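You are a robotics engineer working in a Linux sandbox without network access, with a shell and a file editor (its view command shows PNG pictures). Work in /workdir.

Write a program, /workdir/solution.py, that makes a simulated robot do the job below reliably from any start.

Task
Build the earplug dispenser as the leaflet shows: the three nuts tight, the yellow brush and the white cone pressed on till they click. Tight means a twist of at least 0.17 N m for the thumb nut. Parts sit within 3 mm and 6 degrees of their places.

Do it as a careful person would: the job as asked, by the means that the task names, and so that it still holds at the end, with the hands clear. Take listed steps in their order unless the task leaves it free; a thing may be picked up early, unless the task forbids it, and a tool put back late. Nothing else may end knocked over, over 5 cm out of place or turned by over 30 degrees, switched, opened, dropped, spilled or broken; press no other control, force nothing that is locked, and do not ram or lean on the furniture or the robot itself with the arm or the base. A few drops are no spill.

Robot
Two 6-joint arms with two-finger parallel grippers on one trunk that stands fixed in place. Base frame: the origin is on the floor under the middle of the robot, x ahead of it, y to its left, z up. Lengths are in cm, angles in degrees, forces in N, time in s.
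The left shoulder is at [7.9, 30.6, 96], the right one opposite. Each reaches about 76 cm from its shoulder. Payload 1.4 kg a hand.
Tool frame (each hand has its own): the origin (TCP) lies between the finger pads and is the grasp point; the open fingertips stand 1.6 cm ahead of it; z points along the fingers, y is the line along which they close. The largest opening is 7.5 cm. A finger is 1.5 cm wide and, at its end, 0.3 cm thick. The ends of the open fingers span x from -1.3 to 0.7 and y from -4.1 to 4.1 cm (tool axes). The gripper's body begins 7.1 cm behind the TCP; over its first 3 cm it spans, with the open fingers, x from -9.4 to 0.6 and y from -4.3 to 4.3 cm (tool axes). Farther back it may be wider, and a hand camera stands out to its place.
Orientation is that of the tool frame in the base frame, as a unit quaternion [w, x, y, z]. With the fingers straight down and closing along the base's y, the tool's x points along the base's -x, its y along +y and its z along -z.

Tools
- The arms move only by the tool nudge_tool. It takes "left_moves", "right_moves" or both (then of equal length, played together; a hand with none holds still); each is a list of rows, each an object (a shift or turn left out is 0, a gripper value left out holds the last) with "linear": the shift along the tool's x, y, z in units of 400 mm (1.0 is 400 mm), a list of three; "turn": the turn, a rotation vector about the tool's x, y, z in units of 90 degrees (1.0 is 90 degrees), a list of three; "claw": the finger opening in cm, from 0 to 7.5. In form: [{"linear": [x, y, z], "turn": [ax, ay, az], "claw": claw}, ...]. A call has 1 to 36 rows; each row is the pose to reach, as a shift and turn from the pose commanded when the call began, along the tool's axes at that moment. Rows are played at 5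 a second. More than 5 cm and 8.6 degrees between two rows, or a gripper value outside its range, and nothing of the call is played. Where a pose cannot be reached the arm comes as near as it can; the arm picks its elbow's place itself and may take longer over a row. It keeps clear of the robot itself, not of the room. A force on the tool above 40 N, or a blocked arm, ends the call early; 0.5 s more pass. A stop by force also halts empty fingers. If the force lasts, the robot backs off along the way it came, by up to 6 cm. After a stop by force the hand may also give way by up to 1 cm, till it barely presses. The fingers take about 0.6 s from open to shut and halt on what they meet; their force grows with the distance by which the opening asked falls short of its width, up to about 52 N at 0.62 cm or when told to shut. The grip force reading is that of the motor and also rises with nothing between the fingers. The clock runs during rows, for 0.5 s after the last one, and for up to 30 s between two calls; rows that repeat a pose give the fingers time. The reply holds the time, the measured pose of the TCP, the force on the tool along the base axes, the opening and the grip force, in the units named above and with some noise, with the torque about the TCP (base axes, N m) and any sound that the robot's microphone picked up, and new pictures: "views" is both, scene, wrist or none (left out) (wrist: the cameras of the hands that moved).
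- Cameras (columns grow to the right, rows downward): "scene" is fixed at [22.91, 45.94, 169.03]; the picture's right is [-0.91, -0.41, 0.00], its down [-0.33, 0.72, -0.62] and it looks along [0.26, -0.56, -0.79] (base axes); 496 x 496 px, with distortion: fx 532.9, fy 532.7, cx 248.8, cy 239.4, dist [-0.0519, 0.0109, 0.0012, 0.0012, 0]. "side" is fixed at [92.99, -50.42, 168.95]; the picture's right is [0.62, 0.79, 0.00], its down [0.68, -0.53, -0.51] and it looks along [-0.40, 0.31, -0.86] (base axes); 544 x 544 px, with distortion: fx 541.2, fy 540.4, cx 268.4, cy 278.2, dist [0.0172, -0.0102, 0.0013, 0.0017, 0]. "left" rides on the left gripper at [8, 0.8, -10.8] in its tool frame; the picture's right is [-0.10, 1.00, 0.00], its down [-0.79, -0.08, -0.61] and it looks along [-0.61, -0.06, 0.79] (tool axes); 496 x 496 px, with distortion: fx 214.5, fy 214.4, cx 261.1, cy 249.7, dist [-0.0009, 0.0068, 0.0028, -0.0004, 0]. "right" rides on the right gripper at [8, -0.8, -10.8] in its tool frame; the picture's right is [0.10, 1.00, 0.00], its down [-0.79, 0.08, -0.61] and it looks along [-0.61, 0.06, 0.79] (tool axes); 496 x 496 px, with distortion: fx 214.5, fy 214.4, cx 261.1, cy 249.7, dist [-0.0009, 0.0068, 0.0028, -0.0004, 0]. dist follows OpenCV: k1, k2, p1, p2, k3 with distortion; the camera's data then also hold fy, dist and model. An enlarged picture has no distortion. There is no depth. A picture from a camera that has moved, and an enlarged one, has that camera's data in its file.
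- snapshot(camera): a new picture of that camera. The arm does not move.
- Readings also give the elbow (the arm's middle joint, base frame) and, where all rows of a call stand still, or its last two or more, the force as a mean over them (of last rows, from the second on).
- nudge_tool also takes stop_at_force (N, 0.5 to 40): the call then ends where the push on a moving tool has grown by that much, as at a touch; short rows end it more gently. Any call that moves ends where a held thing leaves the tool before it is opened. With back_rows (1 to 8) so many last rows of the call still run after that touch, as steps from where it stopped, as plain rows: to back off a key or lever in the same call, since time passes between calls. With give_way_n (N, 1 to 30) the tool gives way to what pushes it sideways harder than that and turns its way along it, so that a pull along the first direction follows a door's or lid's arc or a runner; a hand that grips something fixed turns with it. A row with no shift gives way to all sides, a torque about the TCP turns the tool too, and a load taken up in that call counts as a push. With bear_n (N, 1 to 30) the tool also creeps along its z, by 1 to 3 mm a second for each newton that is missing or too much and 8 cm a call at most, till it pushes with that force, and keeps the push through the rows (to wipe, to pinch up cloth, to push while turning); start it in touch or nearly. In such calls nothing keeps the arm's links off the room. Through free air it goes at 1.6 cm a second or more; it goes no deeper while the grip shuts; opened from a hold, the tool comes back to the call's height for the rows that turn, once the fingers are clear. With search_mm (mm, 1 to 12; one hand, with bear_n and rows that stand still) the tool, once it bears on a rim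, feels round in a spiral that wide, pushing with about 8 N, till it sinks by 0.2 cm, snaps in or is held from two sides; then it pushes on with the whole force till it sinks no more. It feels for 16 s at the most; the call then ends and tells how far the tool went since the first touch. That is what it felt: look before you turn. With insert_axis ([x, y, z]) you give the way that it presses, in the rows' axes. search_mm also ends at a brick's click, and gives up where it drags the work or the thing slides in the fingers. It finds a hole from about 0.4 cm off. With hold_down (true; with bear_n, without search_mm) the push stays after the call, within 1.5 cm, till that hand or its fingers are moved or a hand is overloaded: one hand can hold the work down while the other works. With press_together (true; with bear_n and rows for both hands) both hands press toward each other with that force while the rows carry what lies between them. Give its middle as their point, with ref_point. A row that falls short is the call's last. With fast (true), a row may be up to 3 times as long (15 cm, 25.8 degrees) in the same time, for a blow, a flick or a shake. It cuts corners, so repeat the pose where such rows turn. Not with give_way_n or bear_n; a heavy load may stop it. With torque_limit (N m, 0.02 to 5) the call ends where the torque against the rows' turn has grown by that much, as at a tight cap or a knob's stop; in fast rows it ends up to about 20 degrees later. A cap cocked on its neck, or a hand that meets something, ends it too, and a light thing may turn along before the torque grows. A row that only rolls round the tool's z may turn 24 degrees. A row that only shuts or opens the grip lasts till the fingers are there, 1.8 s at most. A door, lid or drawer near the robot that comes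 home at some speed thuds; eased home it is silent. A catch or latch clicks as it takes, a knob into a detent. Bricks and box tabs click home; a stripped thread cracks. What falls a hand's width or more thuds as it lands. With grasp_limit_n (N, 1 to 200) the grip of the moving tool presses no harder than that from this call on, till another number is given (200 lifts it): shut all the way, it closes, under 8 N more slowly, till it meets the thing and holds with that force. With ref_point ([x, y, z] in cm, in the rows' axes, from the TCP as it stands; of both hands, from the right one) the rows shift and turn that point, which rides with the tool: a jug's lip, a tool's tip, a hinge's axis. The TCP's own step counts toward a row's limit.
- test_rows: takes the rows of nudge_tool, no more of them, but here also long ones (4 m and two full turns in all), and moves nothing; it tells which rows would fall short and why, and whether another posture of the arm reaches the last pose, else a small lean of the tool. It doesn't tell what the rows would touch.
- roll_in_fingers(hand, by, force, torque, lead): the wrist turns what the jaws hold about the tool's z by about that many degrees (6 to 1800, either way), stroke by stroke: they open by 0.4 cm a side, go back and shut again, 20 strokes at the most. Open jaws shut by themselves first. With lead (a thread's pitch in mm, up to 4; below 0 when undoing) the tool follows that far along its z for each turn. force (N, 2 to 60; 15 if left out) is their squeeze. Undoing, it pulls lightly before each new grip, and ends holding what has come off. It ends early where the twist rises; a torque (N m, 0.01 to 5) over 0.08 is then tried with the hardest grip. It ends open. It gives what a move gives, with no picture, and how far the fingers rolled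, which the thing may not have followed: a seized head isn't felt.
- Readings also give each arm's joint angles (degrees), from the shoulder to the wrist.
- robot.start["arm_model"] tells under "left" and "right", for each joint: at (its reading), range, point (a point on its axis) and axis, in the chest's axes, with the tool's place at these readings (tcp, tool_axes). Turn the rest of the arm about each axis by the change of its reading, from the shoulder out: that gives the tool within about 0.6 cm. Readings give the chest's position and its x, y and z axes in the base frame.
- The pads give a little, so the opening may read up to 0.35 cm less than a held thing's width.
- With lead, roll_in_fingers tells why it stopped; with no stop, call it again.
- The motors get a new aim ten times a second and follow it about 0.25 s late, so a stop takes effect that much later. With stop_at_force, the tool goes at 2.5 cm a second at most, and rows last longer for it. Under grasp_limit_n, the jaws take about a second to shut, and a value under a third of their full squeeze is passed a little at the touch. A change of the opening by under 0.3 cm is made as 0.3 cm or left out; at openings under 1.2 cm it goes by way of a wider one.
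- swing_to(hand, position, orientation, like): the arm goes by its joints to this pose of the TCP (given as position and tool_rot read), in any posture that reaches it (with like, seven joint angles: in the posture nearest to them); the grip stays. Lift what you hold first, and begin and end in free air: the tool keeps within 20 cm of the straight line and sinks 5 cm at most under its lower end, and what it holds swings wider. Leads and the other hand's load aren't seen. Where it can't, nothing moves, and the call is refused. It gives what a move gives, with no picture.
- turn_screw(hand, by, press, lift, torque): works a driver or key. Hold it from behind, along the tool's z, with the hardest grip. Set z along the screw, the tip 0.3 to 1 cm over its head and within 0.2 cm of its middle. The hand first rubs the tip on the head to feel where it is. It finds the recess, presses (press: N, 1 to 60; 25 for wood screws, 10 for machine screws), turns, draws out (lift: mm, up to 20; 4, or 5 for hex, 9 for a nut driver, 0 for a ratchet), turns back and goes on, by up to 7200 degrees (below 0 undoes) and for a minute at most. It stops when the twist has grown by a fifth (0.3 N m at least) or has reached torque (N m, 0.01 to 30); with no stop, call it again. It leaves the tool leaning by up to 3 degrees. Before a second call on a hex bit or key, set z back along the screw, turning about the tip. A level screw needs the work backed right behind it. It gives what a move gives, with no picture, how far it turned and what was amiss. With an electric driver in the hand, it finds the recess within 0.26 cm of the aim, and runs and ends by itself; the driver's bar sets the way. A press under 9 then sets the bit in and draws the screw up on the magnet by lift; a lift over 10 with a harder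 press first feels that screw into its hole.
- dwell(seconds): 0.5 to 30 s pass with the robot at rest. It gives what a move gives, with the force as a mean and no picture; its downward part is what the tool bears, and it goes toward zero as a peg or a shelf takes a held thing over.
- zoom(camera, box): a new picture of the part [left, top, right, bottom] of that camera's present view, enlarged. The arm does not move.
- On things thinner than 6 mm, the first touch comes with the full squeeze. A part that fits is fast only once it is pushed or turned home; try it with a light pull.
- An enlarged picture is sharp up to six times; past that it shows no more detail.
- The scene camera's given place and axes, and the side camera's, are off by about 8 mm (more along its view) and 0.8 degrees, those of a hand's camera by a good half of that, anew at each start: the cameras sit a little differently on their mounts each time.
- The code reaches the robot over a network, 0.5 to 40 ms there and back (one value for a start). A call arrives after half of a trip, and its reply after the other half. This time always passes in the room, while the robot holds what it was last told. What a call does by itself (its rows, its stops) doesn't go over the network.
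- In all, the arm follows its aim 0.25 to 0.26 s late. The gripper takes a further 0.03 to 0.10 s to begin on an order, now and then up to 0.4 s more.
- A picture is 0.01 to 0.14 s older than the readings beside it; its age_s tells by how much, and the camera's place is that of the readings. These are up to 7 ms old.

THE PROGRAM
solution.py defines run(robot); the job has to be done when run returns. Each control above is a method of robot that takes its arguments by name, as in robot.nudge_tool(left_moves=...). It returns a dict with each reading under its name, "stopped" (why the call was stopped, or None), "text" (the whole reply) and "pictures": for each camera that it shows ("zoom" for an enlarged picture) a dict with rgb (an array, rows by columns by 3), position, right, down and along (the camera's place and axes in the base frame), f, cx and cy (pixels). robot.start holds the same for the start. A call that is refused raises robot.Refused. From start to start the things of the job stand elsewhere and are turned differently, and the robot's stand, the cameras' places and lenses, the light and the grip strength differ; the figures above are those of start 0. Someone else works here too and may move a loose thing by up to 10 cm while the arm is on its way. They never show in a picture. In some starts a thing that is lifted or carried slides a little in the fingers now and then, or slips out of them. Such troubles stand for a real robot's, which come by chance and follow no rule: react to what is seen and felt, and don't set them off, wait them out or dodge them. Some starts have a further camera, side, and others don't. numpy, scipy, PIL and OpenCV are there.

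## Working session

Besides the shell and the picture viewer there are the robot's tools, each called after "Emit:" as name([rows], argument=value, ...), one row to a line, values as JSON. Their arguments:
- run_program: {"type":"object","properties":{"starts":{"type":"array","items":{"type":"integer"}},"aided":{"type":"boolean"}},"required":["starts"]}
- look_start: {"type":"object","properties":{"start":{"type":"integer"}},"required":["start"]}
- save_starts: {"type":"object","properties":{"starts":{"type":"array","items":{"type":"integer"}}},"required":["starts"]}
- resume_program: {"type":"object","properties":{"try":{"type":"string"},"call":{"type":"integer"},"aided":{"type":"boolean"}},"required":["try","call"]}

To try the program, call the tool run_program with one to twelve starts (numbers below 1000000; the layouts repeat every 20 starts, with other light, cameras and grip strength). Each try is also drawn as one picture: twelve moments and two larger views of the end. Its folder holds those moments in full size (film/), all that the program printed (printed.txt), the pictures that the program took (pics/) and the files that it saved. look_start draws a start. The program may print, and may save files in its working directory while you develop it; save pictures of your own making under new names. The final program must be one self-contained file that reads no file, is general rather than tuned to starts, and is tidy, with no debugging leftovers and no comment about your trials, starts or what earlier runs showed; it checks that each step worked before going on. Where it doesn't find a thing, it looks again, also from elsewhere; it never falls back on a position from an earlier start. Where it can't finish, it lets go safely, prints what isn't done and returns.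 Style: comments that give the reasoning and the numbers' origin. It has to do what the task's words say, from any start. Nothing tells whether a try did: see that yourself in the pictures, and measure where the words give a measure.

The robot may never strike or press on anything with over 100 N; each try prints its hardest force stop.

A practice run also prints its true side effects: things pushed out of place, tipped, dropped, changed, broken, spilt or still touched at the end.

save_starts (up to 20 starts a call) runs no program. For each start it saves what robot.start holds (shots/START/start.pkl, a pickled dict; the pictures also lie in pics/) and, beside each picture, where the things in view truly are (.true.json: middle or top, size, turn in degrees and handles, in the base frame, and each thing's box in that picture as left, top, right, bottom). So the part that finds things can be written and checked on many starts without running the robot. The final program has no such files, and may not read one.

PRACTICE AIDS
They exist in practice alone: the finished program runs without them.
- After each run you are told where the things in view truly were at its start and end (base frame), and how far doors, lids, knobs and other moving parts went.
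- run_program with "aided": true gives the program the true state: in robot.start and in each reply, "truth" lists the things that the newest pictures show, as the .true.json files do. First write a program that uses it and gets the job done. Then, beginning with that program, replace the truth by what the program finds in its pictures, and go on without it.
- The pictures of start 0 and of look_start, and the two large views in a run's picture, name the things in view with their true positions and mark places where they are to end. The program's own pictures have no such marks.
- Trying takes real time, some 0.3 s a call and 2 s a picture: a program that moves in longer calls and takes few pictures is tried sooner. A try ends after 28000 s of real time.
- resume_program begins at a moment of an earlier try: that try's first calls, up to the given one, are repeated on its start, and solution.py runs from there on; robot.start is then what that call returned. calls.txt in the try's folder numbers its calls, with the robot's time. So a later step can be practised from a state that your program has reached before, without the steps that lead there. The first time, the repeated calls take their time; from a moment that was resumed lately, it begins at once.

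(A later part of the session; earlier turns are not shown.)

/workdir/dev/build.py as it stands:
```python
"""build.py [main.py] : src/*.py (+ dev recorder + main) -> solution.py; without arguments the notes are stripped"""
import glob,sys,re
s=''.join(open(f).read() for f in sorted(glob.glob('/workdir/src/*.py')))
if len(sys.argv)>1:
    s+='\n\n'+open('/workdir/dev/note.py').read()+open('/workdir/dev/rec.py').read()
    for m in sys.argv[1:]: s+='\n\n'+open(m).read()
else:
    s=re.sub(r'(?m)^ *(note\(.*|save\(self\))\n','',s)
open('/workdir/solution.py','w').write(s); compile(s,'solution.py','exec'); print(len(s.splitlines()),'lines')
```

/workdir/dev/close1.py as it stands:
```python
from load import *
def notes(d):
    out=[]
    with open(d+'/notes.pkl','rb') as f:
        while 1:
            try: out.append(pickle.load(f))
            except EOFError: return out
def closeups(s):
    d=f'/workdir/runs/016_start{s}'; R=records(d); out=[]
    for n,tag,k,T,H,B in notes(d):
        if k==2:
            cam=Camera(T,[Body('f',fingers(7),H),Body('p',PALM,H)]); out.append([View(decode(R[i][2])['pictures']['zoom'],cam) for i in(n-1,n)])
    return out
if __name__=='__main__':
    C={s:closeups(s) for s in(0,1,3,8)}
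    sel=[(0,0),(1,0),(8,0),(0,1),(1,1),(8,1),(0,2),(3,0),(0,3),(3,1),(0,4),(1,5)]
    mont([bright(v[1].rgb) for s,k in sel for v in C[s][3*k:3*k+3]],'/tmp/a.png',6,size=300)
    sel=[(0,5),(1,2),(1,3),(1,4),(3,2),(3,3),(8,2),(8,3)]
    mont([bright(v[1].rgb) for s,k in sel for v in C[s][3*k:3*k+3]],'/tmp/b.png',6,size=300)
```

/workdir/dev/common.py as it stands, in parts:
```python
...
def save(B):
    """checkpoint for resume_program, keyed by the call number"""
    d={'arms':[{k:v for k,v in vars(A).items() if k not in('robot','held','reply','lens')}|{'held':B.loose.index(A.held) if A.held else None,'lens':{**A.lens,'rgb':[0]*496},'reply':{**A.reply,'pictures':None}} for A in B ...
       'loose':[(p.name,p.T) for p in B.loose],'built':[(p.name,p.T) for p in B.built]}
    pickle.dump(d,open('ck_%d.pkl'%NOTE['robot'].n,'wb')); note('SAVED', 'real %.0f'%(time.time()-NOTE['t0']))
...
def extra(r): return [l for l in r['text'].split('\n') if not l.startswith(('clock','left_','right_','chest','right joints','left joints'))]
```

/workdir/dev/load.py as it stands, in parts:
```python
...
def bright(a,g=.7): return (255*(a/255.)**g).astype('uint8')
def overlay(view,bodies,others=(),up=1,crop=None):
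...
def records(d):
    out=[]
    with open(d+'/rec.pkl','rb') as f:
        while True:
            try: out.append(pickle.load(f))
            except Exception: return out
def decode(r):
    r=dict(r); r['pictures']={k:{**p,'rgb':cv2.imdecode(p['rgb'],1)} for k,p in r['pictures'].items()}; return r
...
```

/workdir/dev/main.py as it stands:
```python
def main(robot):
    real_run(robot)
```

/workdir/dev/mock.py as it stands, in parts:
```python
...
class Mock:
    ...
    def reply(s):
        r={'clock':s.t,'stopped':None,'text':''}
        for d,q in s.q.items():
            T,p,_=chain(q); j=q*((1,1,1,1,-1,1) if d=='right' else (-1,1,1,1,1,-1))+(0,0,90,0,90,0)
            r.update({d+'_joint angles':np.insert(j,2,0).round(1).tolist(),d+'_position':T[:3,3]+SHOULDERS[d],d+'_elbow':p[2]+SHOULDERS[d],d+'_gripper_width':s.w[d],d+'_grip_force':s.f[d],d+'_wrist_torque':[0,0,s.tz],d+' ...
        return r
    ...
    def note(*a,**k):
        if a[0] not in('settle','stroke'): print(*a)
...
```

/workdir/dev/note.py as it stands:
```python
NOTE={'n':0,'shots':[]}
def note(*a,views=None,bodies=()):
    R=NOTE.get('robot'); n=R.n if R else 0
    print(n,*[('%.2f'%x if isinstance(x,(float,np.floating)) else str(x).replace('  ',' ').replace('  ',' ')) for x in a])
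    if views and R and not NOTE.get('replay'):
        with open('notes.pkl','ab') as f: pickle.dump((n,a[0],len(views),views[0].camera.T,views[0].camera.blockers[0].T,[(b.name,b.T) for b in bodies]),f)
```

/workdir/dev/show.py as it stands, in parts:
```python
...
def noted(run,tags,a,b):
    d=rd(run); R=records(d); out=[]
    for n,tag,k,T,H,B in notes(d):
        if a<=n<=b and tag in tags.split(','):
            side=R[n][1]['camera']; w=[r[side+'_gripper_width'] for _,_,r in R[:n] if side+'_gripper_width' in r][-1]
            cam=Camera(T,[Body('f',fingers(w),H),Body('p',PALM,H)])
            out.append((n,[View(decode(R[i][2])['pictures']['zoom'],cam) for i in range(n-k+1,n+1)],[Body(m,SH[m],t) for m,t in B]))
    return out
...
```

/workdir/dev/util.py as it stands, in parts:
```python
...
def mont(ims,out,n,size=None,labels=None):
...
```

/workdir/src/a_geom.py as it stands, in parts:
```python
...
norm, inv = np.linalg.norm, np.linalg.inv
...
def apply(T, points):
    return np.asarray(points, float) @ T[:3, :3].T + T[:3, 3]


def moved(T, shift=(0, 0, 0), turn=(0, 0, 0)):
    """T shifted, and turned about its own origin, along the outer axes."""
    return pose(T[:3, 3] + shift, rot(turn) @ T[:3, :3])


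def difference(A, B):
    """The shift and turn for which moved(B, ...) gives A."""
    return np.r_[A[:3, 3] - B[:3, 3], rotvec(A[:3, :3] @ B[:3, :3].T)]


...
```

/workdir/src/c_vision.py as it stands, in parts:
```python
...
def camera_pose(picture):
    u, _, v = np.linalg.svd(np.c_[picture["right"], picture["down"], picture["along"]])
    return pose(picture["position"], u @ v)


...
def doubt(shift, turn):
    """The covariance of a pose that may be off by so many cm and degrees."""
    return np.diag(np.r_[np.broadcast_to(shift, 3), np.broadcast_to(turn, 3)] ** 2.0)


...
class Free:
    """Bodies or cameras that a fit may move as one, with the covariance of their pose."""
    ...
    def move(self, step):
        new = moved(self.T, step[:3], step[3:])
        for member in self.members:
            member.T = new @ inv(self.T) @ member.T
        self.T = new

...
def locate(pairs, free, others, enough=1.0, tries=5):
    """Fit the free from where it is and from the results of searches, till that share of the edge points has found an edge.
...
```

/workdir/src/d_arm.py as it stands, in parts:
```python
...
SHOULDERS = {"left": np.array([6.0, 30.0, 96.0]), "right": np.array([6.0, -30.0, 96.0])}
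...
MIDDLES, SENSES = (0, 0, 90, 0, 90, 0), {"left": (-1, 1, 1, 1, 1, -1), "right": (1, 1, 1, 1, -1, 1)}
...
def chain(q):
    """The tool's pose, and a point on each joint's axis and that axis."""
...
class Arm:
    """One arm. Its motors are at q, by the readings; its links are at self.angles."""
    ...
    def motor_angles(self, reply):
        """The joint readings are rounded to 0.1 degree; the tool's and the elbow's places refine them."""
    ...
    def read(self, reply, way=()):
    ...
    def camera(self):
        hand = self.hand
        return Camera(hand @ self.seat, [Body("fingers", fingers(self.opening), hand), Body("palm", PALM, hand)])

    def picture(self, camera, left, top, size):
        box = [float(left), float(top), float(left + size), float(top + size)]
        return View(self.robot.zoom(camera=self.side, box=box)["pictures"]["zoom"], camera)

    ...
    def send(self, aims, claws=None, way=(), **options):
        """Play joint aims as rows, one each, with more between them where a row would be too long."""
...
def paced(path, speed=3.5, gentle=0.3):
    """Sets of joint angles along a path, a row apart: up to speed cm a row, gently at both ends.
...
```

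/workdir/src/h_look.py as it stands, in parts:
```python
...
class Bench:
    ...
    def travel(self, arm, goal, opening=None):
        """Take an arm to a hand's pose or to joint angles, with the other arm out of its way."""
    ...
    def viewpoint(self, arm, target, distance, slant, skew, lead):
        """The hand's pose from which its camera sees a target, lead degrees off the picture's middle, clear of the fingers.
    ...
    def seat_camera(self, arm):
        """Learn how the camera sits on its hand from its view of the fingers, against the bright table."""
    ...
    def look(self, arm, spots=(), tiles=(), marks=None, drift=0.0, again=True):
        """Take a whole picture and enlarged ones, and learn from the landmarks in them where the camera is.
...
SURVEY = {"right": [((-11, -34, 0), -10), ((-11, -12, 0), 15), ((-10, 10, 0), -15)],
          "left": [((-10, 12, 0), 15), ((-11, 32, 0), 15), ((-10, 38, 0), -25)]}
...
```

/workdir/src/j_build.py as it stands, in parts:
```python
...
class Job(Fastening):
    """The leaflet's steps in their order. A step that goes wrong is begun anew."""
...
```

View /tmp/a.png

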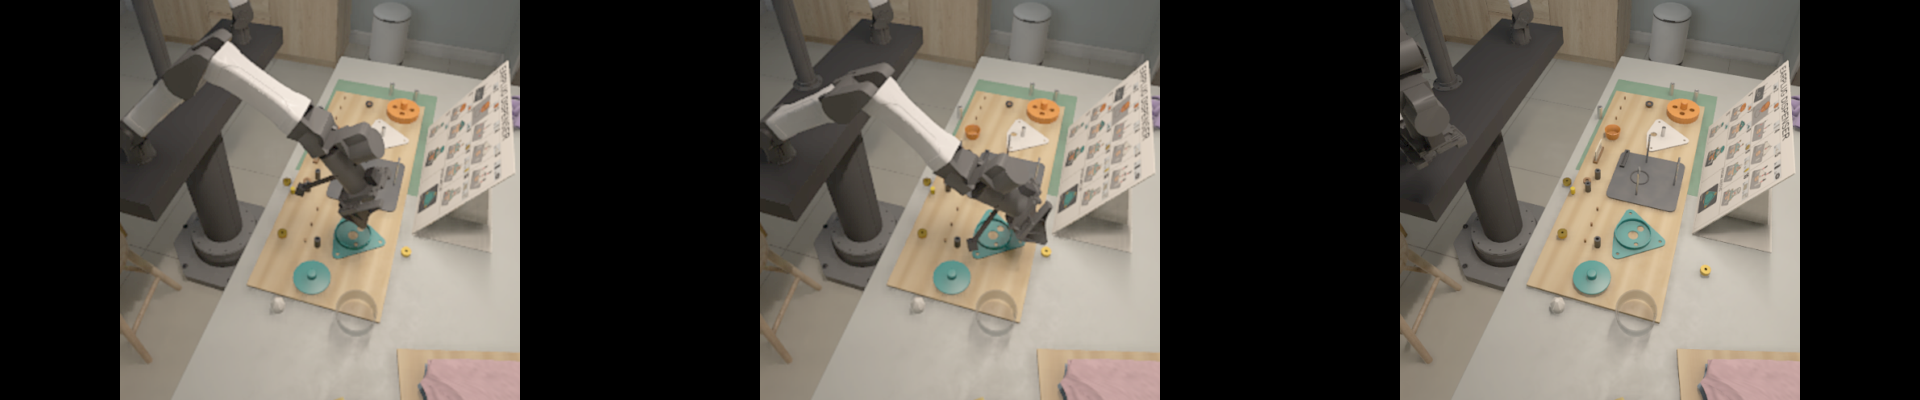

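```bash
cd /workdir/dev && sed -n '/^class Free/,/^def fit/p;/^def locate/,$p' ../src/c_vision.py | head -90; cat show.py | head -40
```

```text
class Free:
    """Bodies or cameras that a fit may move as one, with the covariance of their pose."""

    def __init__(self, members, spread, about=None):
        self.members = members
        self.start = self.T = members[0].T if about is None else about
        self.prior, self.spread, self.stiffness = spread, spread, inv(spread)

    def move(self, step):
        new = moved(self.T, step[:3], step[3:])
        for member in self.members:
            member.T = new @ inv(self.T) @ member.T
        self.T = new

    @property
    def surprise(self):
        """How many standard deviations it has moved."""
        step = difference(self.T, self.start)
        return np.sqrt(step @ self.stiffness @ step)

    def rates(self, view, body, points, pixels_per_cm):
        """How far edges of a body move in a view for each cm and degree that this free moves."""
        sign = (body in self.members) - (view.camera in self.members)
        return sign * np.c_[pixels_per_cm, np.radians(np.cross(points - self.T[:3, 3], pixels_per_cm))]


def outlines(pairs, others):
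    """For each camera and body among pairs of a view and a body: the edges that show."""
    return {(camera, body): seen_edges(camera.T[:3, 3], body, others + camera.blockers)
            for camera, body in {(view.camera, body) for view, body in pairs}}


def balance(bins):
    """Weights that keep the few edge points that run one way from being outvoted by the many that run another."""
    return 1 / np.sqrt(np.bincount(bins)[bins] + 10)


def search(pairs, free, others, seed, count=1500):
    """Move the free to the best of many poses drawn from its covariance, ever closer round the good ones."""
    rng, edges, tracks = np.random.default_rng(seed), outlines(pairs, others), []
    for view, body in pairs:
        rows = edges[view.camera, body]
        points, pixels, normals, depth = drawn(view, body.T, rows[::len(rows) // 150 + 1])
        flow = [free.rates(view, body, points, pixel_rates(view, pixels, 0 * pixels + way, depth))
                for way in np.eye(2)]
        tracks.append((view, pixels, np.stack(flow, 1), direction_bins(normals)))
    flows = np.concatenate([flow for _, _, flow, _ in tracks]).reshape(-1, 6)
    metric = 2 * flows.T @ flows / max(len(flows), 1)
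    best = np.zeros((1, 6))
    first = 16 if np.trace(metric @ free.prior) > 30 ** 2 else 8
    for shrink, reach in ((first, np.inf), (8, first), (4, 6), (4, 4), (2, 2.5), (2, 1.5)):
        # Each round moves the edges by about its reach in pixels, however far that takes the pose.
        spread = inv(free.stiffness / 1.3 + metric / reach ** 2)
        steps = best[np.arange(count) % len(best)]
        steps[len(best):] += rng.normal(size=(count - len(best), 6)) @ np.linalg.cholesky(spread).T
        scores = np.zeros(count)
        for view, pixels, flow, bins in tracks:
            maps = np.pad(view.response(shrink), ((0, 0), (1, 1), (1, 1)))
            u, v = ((pixels[..., None] + flow @ steps.T + 0.5) / shrink + 1).astype(int).transpose(1, 0, 2)
            scores += balance(bins) @ maps[bins[:, None], v.clip(0, maps.shape[1] - 1), u.clip(0, maps.shape[2] - 1)]
        best = steps[np.argsort(-scores * (1 - 0.003 * (steps @ free.stiffness * steps).sum(1)))[:20]]
    free.move(best[0])


def fit(pairs, free, others, reaches=(8, 5, 3, 2, 2)):
def locate(pairs, free, others, enough=1.0, tries=5):
    """Fit the free from where it is and from the results of searches, till that share of the edge points has found an edge.

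    Leaves it at the best pose and gives its share."""
    results = []
    for seed in range(tries, -1, -1):
        free.move(difference(free.start, free.T))
        if seed:
            search(pairs, free, others, seed)
        share = fit(pairs, free, others)
        results.append((share - 0.002 * free.surprise ** 2, share, free.T, free.spread))
        if share >= enough:
            break
    _, share, T, free.spread = max(results, key=lambda result: result[0])
    free.move(difference(T, free.T))
    return share
"""show.py run tag first last [step] : overlays of noted views -> /tmp/a.png ; joints(run,a,b,side)"""
from load import *
from close1 import notes
SH={k.name:k.shape for k in KINDS}|{'board':BOARD,'base':BASE,'holders':HOLDERS,'pegs':PEGS}
def rd(r): return glob.glob('/workdir/runs/'+r.replace('/','_start'))[0]
def joints(run,a,b,side='right'):
    A=Arm.__new__(Arm); A.side=side; q0=None
    for i,(n,k,r) in enumerate(records(rd(run))):
        if a<=i<=b and n!='zoom':
            q=A.motor_angles(r); print(i,n[:5],len(k.get(side+'_moves',[])),q if q0 is None else q-q0,r[side+'_position'],r[side+'_ft_force'],r[side+'_gripper_width'],r['stopped'] or ''); q0=q
def noted(run,tags,a,b):
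    d=rd(run); R=records(d); out=[]
    for n,tag,k,T,H,B in notes(d):
        if a<=n<=b and tag in tags.split(','):
            side=R[n][1]['camera']; w=[r[side+'_gripper_width'] for _,_,r in R[:n] if side+'_gripper_width' in r][-1]
            cam=Camera(T,[Body('f',fingers(w),H),Body('p',PALM,H)])
            out.append((n,[View(decode(R[i][2])['pictures']['zoom'],cam) for i in range(n-k+1,n+1)],[Body(m,SH[m],t) for m,t in B]))
    return out
if __name__=='__main__':
    a=sys.argv
    if a[2] in('right','left'): joints(a[1],int(a[3]),int(a[4]),a[2])
    else:
        N=noted(a[1],a[2],int(a[3]),int(a[4]))[::int(a[5]) if len(a)>5 else 1]; I=[(n,overlay(v,B,v.camera.blockers)) for n,V,B in N for v in V][:12]
        mont([i for n,i in I],'/tmp/a.png',min(len(I),3 if len(I)<7 else 4),labels=[n for n,i in I],size=496 if len(I)<7 else 400)
```

```bash
cd /workdir/dev && cat > wide.py <<'E'
from show import *
def wide(V,B,n=40,marks=('board','base','collar plate','wheel','axle plate','thumb nut','tube','lid','long sleeve','short sleeve'),sh=3,tu=5):
    cam=V[0].camera; T0=cam.T.copy(); M=[b for b in B if b.name in marks]; rng=np.random.default_rng(0); res=[]
    F=Free([cam,*cam.blockers],doubt(1,1))
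    for i in range(n):
        F.T=cam.T; F.move(difference(moved(T0,rng.normal(size=3)*sh*(i>0),rng.normal(size=3)*tu*(i>0)*(0.3,1,.3)),cam.T))
        f=Free([cam,*cam.blockers],doubt(1.2,2.5)); s=locate(list(product(V[:1],M)),f,B,tries=1); res.append((s,cam.T.copy()))
    res.sort(key=lambda r:-r[0]); F.T=cam.T; F.move(difference(res[0][1],cam.T))
    return [(round(s,2),difference(T,T0)) for s,T in res[:2]]
if __name__=='__main__':
    I=[]
    for a in sys.argv[1:]:
        run,n=a.split(':')
        for n,V,B in noted(run,'look',int(n),int(n)):
            print(a,*wide(V,B),flush=True); I.append(overlay(V[0],B,V[0].camera.blockers)[::-1,::-1].copy())
    mont(I,'/tmp/a.png',min(len(I),4),size=400)
E
timeout 550 python wide.py 038/199:100 038/199:103 034/199:912 034/199:929 034/199:946 034/199:964 034/199:976 034/195:1086
```

```text
038/199:100 (np.float64(0.71), array([-1.77,  0.09,  2.89, -0.28, -5.47, -0.04])) (np.float64(0.71), array([-1.77,  0.08,  2.89, -0.28, -5.48, -0.04]))
038/199:103 (np.float64(0.66), array([-0.79,  1.  , -2.57,  0.28, -5.42,  0.32])) (np.float64(0.59), array([-2.43,  0.19, -2.57,  0.14, -5.44, -1.62]))
034/199:912 (np.float64(0.74), array([ 0.79, -0.05,  3.57, -1.07, -6.43, -1.47])) (np.float64(0.74), array([ 0.86, -0.29,  3.5 , -0.47, -6.51, -0.76]))
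034/199:929 (np.float64(0.74), array([-0.04, -0.04,  2.22, -0.14, -3.41, -0.53])) (np.float64(0.74), array([-0.04, -0.03,  2.18, -0.15, -3.52, -0.55]))
034/199:946 (np.float64(0.78), array([-0.93,  0.29,  0.7 , -0.52, -0.81, -1.02])) (np.float64(0.77), array([-0.98,  0.38,  0.76, -0.71, -0.69, -1.34]))
034/199:964 (np.float64(0.72), array([ 1.32,  0.23,  4.09, -0.29, -7.55, -0.34])) (np.float64(0.72), array([ 1.28,  0.48,  4.18, -0.95, -7.39, -1.03]))
034/199:976 (np.float64(0.74), array([ 0.88,  0.01,  3.42, -0.26, -6.53, -0.34])) (np.float64(0.73), array([ 0.91, -0.06,  3.35, -0.05, -6.69, -0.11]))
034/195:1086 (np.float64(0.74), array([-0.47,  0.47, -1.13, -0.25, -3.69, -2.04])) (np.float64(0.73), array([-0.64, -0.66, -1.1 ,  0.55, -3.69,  2.48]))
```

View /tmp/a.png

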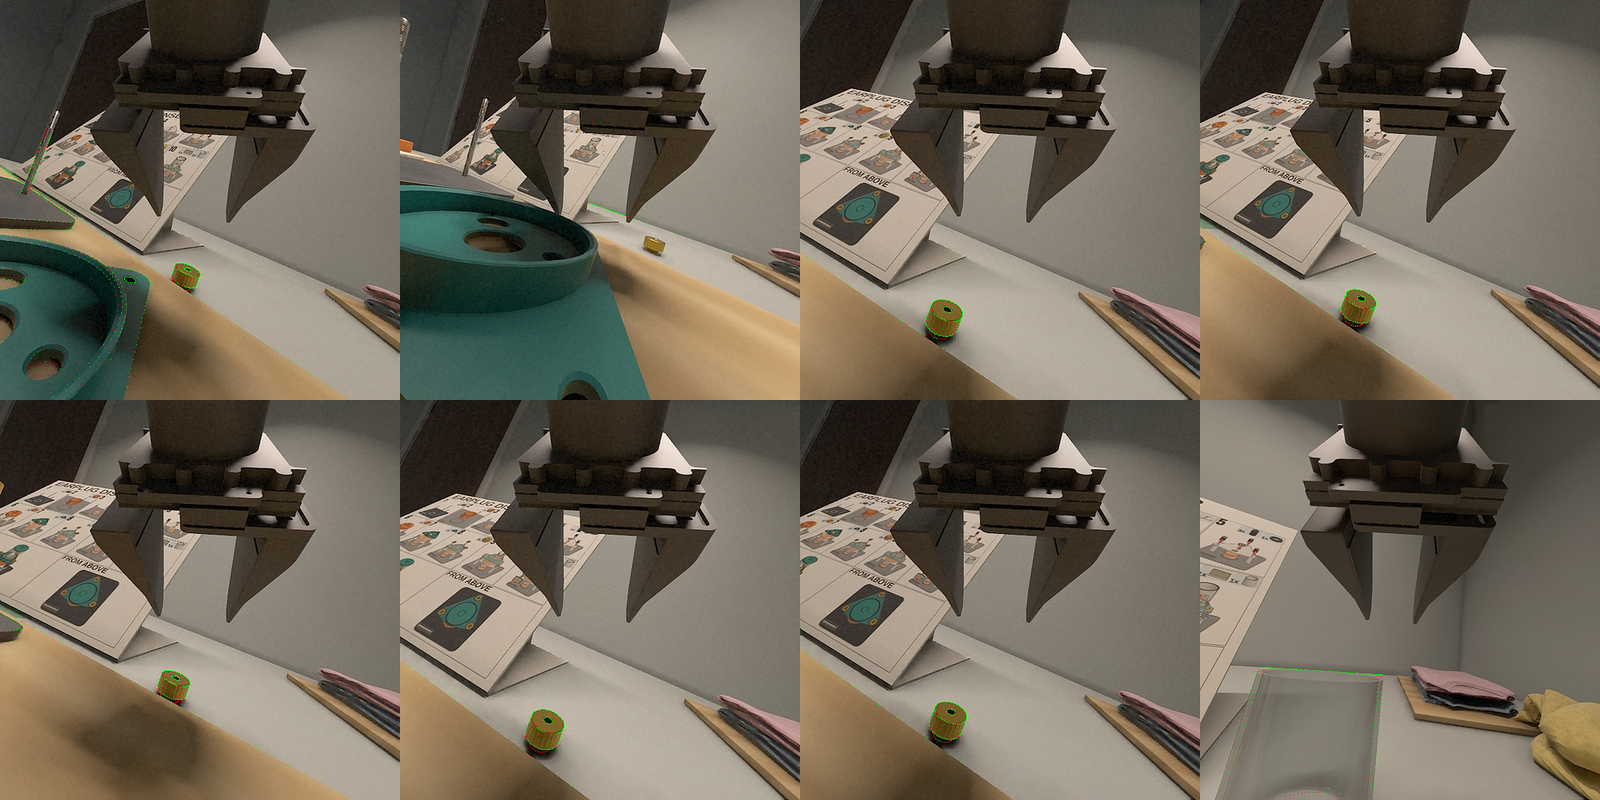

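```bash
cd /workdir/dev && cat > s_.py <<'E'
from load import *
R=records('/workdir/runs/038_start199'); S=decode(R[0][2]); print({k:(p['position'],p['rgb'].shape,p['f']) for k,p in S['pictures'].items()})
A=Arm.__new__(Arm); A.side='right'
out=[]
for n,f in((95,'09_132s.png'),(98,'10_140s.png'),(106,'11_156s.png')):
    r=R[n][2]; q=(np.delete(r['right_joint angles'],2)-MIDDLES)*SENSES['right']; T,P,_=chain(q)
    print(n,q,T[:3,3]+SHOULDERS['right']-r['right_position'],P[2]+SHOULDERS['right']-r['right_elbow'])
    im=cv2.imread('/workdir/runs/038_start199/film/'+f); print(im.shape); im=im[:,120:520]
    p=S['pictures']['scene']; k=len(p['rgb']); im=bright(cv2.resize(im,(k,k)),.5)
    X=apply(inv(camera_pose(p)),np.r_[P,[T[:3,3]]]+SHOULDERS['right']); px=(X[:,:2]/X[:,2:]*p['f']+(p['cx'],p['cy'])).astype(int)
    cv2.polylines(im,[px],False,(0,0,255),1); out.append(im)
out.append(bright(np.ascontiguousarray(p['rgb'][...,::-1]),.5))
cv2.imwrite('/tmp/a.png',np.hstack(out))
E
python s_.py
```

```text
{'scene': (array([ 68.17, -84.34, 153.72]), (496, 496, 3), 495.5), 'right': (array([ 23.37, -33.97, 107.93]), (496, 496, 3), 214.5), 'left': (array([ 22.35,  39.92, 107.45]), (496, 496, 3), 214.5), 'side': (array([  7.01,  44.89, 164.46]), (544, 544, 3), 534.2)}
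95 [ -1.1  55.7 -30.8  33.7   1.1   0.1] [ 0.01 -0.03 -0.01] [ 0.01 -0.08 -0.02]
(400, 640, 3)
98 [ -3.4  86.6 -68.5  28.1  16.6 -28.6] [-0.   -0.04 -0.03] [ 0.02  0.02 -0.01]
(400, 640, 3)
106 [-30.4 -14.2  19.7  82.8   1.2  -0.3] [-0.01 -0.   -0.02] [ 0.02 -0.04 -0.01]
(400, 640, 3)
```

View /tmp/a.png

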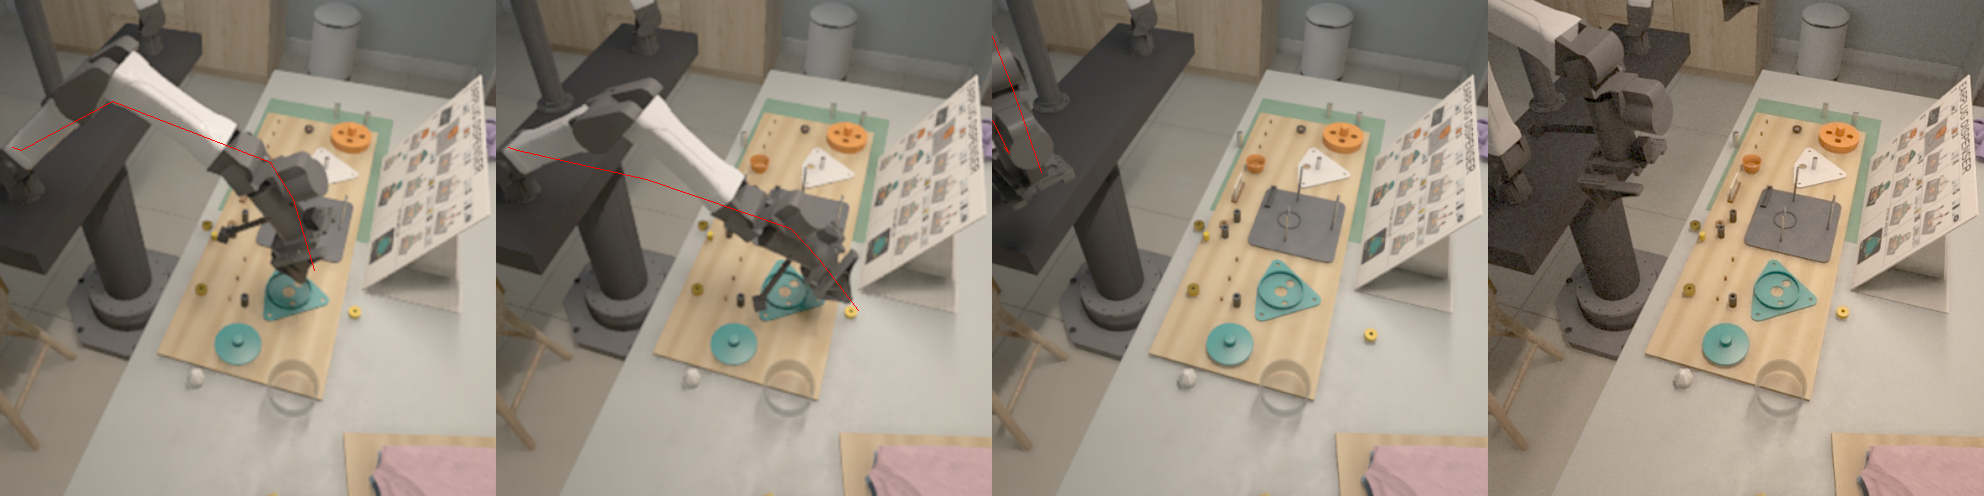

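```bash
cd /workdir/dev && ls ../runs | tail -32 | tr '\n' ' '; for r in ../runs/03[123]_start179 ../runs/03[123]_start199; do [ -d $r ] && { echo $r; sed -n '/SAVED/,$p' $r/log.txt | cut -c1-150 | head -24; }; done; cat > s_.py <<'E'
from show import *
A=Arm.__new__(Arm); A.side='right'
for d in sorted(glob.glob('/workdir/runs/03[1234]_start1[79]9')):
    print(d); k=0
    for i,(n,kw,r) in enumerate(records(d)):
        if n=='nudge_tool' and A.motor_angles(r)[2]<-48 and k<16: k+=1; print(i,len(kw.get('right_moves',[])),A.motor_angles(r),r['right_ft_force'],r['clock'])
E
python s_.py
```

```text
029_start154 029_start155 029_start157 029_start158 030_start162 030_start164 030_start167 030_start169 030_start172 030_start173 030_start175 030_start179 031_start175 031_start179 032_start179 033_start179 034_start183 034_start185 034_start188 034_start189 034_start192 034_start195 034_start196 034_start199 035_start199 036_start199 037_start195 037_start199 038_start172 038_start183 038_start195 038_start199 ../runs/031_start179
78 SAVED real 235
78 LEG thumb nut 13.22 True
81 look right 0.75 0.76 3.11 [-0.12 0.18 0. 0.02 -0.14 0.32]
81 refit thumb nut 0.79 [ 13.07 -19.31 -1.14] 0.03
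84 look right 0.56 0.60 7.17 [-0.31 0.36 -0.35 0.42 0.9 0.68]
84 refit thumb nut 0.34 [ 12.89 -19.01 -1.11] 0.01
84 TROUBLE the thumb nut is not where it was seen
88 look right 0.72 0.48 13.59 [-0.58 -0.13 -0.6 -0.26 2.25 0.01]
91 look right 0.73 0.76 4.02 [ 0.11 -0.15 -0.03 -0.2 -0.39 -0.37]
94 look right 0.71 0.71 3.38 [-0.06 0.17 0.13 0.01 -0.12 0.18]
97 look right 0.71 0.69 3.40 [-0.01 -0.22 0.02 0.02 -0.16 -0.22]
97 closer thumb nut 0.35 [ 13.36 -19.26 -0.64] 0.63 [ 12.99 -19.32 -0.32] 0.34
97 found thumb nut 0.63 [ 12.99 -19.32 -0.32] 0.34
97 FORCED -28
97 LEG thumb nut 6.17 True
100 look right 0.75 0.76 2.02 [ 0.06 -0.02 -0.01 -0.1 -0.14 -0.11]
100 refit thumb nut 0.80 [ 13.07 -19.32 -1.13] 0.03
103 look right 0.79 0.80 1.48 [ 0.06 -0.03 0.1 0.05 -0.21 0.03]
103 refit thumb nut 0.65 [ 13.08 -19.11 -1.19] 0.13
106 settle 2 0.83
108 settle 1 1.00
110 took thumb nut right 0.00 42.40 [ 0.14 0.08 0.47 -0.03 -0.36 0.27]
111 TROUBLE the fingers missed the thumb nut
115 look right 0.75 0.75 1.26 [ 0.01 -0.04 -0.03 -0.12 -0. 0.06]
../runs/032_start179
../runs/033_start179
/workdir/runs/031_start179
82 19 [ -2.83  77.76 -52.4   14.71  14.61 -34.1 ] [5.5, -0.5, -1.5] 116.2
85 11 [ -2.99  73.11 -53.68  19.4   14.59 -34.1 ] [0.7, 0.5, 0.1] 119.4
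/workdir/runs/032_start179
4 19 [  1.7   81.31 -50.36   1.52  -1.89 -43.19] [0.8, 0.2, 0.5] 114.7
5 4 [  1.72  83.57 -50.79   1.4   -1.58 -43.7 ] [3.0, -0.4, -0.1] 116.0
6 7 [  1.78  84.12 -51.59   2.    -1.92 -43.6 ] [0.3, -0.5, -0.3] 118.0
/workdir/runs/033_start179
4 19 [  1.54  83.23 -55.22   2.68  -1.61 -43.2 ] [2.2, 0.2, -0.1] 115.0
6 5 [  1.58  86.58 -56.7    4.5   -1.02 -43.5 ] [4.7, -0.3, -0.5] 116.7
8 8 [  1.76  86.24 -56.     4.21  -1.93 -43.5 ] [1.6, -0.3, 1.1] 119.1
/workdir/runs/034_start199
910 17 [ -1.4   81.73 -60.96  21.63   5.11 -20.2 ] [4.4, -0.1, -1.3] 1778.6
913 11 [ -1.34  76.06 -62.78  26.12   5.08 -20.1 ] [-0.9, 0.9, 0.7] 1782.3
927 17 [ -1.44  80.85 -60.08  20.32   7.3  -21.5 ] [5.6, 0.3, -0.5] 1848.5
930 11 [ -1.39  75.02 -59.22  24.     7.31 -21.4 ] [-6.7, 1.1, -0.3] 1852.5
944 17 [ -0.67  79.33 -57.31  17.62   4.49 -19.4 ] [4.2, 0.3, -0.8] 1918.9
947 11 [ -0.62  74.91 -59.38  23.4    4.49 -19.3 ] [-6.2, -0.5, -0.1] 1923.1
962 17 [ -1.41  82.55 -61.92  22.49   6.   -20.7 ] [6.0, -0.2, 0.0] 1997.4
965 11 [ -1.29  75.9  -62.11  26.31   5.9  -20.6 ] [-2.8, -0.3, 0.4] 2001.2
974 17 [ -1.31  82.15 -61.78  21.9    6.08 -20.8 ] [6.4, 0.1, -1.8] 2059.9
977 11 [ -1.44  75.78 -61.29  25.41   6.09 -20.8 ] [-4.6, 0.7, 1.1] 2063.7
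```

```bash
cd /workdir && rm -rf runs/*/pics; cat > dev/m_str.py <<'E'
def main(robot):
    J=Job(robot); A=J.arms[0]; J.seat_camera(A)
    marks=J.fixed+J.built+[p for p in J.loose if p.kind.keyed]
    for target,skew in SURVEY['right']:
        J.travel(A,J.viewpoint(A,np.array(target),40,32,skew,25),7); J.look(A,marks=marks)
    def shot(tag):
        v=A.picture(A.camera(),0,0,496); note('look',tag,A.aim,A.q,A.reply['clock'],extra(A.reply),views=[v],bodies=J.bodies)
    def Q(j3,pitch,dz):
        j2=79.3-(j3+57.3)*0.5-dz; return np.array((-3,j2,j3,pitch-j2-j3,0,0))
    def go(q): A.send(list(paced(np.linspace(A.aim,q,12),1.5))+[q]*3)
    go(Q(-5,85,20)); J.look(A,marks=marks); save(J)
    for pitch,dz in ((85,14),(55,12)):
        for j3 in (-20,-35,-43,-49,-53,-57,-60,-63,-50,-35):
            go(Q(j3,pitch,dz)); shot(j3)
            if j3<-50:
                A.read(robot.dwell(seconds=2)); shot(j3)
                A.read(robot.dwell(seconds=4)); shot(j3)
E
python dev/build.py dev/common.py dev/m_str.py
```

```text
2337 lines
```

Emit:
run_program(starts=[199,196], aided=true)

```text
start 199: the program ran to its end; ended at 131 s after 95 calls; force stops 0; side effects: none; picture: runs/039_start199/film.png
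truly, at the start (base frame, cm): catch cup middle [46.5, 3.0, 76.4], turned -90.0 degrees; long sleeve middle [40.0, 11.4, 76.2], turned -80.0 degrees; long sleeve middle [59.5, 30.7, 76.2], turned -52.0 degrees; long sleeve middle [67.8, 29.1, 76.2], turned 72.0 degrees; axle plate middle [62.6, 7.0, 77.1], turned -90.0 degrees; glide ring middle [54.0, 20.5, 76.2], turned -90.0 degrees; dosing wheel middle [65.0, 20.0, 77.5], turned -90.0 degrees; short sleeve middle [47.3, -14.8, 76.6], turned 116.0 degrees; short sleeve middle [46.2, -19.9, 76.6], turned 8.0 degrees; short sleeve middle [53.6, -35.7, 76.6], turned -113.0 degrees; collar plate middle [62.6, -30.5, 76.0], turned -90.0 degrees; hopper tube middle [66.4, -51.3, 78.9], turned -49.0 degrees; hopper lid middle [55.0, -44.5, 76.6], turned -90.0 degrees; sign card middle [45.0, -6.5, 77.2], turned -90.0 degrees; thumb nut middle [39.8, -18.5, 74.8], turned 165.0 degrees; thumb nut middle [74.0, -31.3, 74.8], turned 6.0 degrees
truly, at the end (base frame, cm): catch cup middle [46.5, 3.0, 76.4], turned -90.0 degrees; long sleeve middle [40.0, 11.4, 76.2], turned -80.0 degrees; long sleeve middle [59.5, 30.7, 76.2], turned -52.0 degrees; long sleeve middle [67.8, 29.1, 76.2], turned 72.0 degrees; axle plate middle [62.6, 7.0, 77.1], turned -90.0 degrees; glide ring middle [54.0, 20.5, 76.2], turned -90.0 degrees; dosing wheel middle [65.0, 20.0, 77.5], turned -90.0 degrees; short sleeve middle [47.3, -14.8, 76.6], turned 116.0 degrees; short sleeve middle [46.2, -19.9, 76.6], turned 8.0 degrees; short sleeve middle [53.6, -35.7, 76.6], turned -113.0 degrees; collar plate middle [62.6, -30.5, 76.0], turned -90.0 degrees; hopper tube middle [66.4, -51.3, 78.9], turned -49.0 degrees; hopper lid middle [55.0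, -44.5, 76.6], turned -90.0 degrees; sign card middle [45.0, -6.5, 77.2], turned -90.0 degrees; thumb nut middle [39.8, -18.5, 74.8], turned 165.0 degrees; thumb nut middle [74.0, -31.3, 74.8], turned 6.0 degrees
 real 174 {'zoom': (47, 57), 'swing_to': (3, 2), 'nudge_tool': (29, 63), 'dwell': (16, 48)}

start 196: the program ran to its end; ended at 130 s after 94 calls; force stops 0; side effects: none; picture: runs/039_start196/film.png
truly, at the start (base frame, cm): catch cup middle [46.5, -2.0, 76.4], turned -90.0 degrees; long sleeve middle [65.3, 24.7, 76.2], turned 140.0 degrees; long sleeve middle [73.5, 19.5, 76.2], turned 176.0 degrees; long sleeve middle [55.2, 25.8, 76.2], turned -156.0 degrees; axle plate middle [62.6, 2.0, 77.1], turned -90.0 degrees; glide ring middle [54.0, 15.5, 76.2], turned -90.0 degrees; dosing wheel middle [65.0, 15.0, 77.5], turned -90.0 degrees; short sleeve middle [44.5, -19.2, 76.6], turned 176.0 degrees; short sleeve middle [40.5, -29.9, 75.5], turned -145.0 degrees; short sleeve middle [53.4, -41.0, 76.6], turned 47.0 degrees; collar plate middle [62.6, -35.5, 76.0], turned -90.0 degrees; hopper tube middle [67.2, -54.0, 79.1], turned -65.0 degrees; hopper lid middle [55.0, -49.5, 76.6], turned -90.0 degrees; sign card middle [45.0, -11.5, 77.2], turned -90.0 degrees; thumb nut middle [40.5, -24.1, 75.1], turned 107.0 degrees; thumb nut middle [40.3, -33.4, 75.0], turned -90.0 degrees
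truly, at the end (base frame, cm): catch cup middle [46.5, -2.0, 76.4], turned -90.0 degrees; long sleeve middle [65.3, 24.7, 76.2], turned 140.0 degrees; long sleeve middle [73.5, 19.5, 76.2], turned 176.0 degrees; long sleeve middle [55.2, 25.8, 76.2], turned -156.0 degrees; axle plate middle [62.6, 2.0, 77.1], turned -90.0 degrees; glide ring middle [54.0, 15.5, 76.2], turned -90.0 degrees; dosing wheel middle [65.0, 15.0, 77.5], turned -90.0 degrees; short sleeve middle [44.5, -19.2, 76.6], turned 176.0 degrees; short sleeve middle [40.5, -29.9, 75.5], turned -145.0 degrees; short sleeve middle [53.4, -41.0, 76.6], turned 47.0 degrees; collar plate middle [62.6, -35.5, 76.0], turned -90.0 degrees; hopper tube middle [67.2, -54.0, 79.1], turned -65.0 degrees; hopper lid middle [55.0, -49.5, 76.6], turned -90.0 degrees; sign card middle [45.0, -11.5, 77.2], turned -90.0 degrees; thumb nut middle [40.5, -24.1, 75.1], turned 107.0 degrees; thumb nut middle [40.3, -33.4, 75.0], turned -90.0 degrees
 real 182 {'zoom': (47, 60), 'swing_to': (2, 2), 'nudge_tool': (29, 65), 'dwell': (16, 51)}
```

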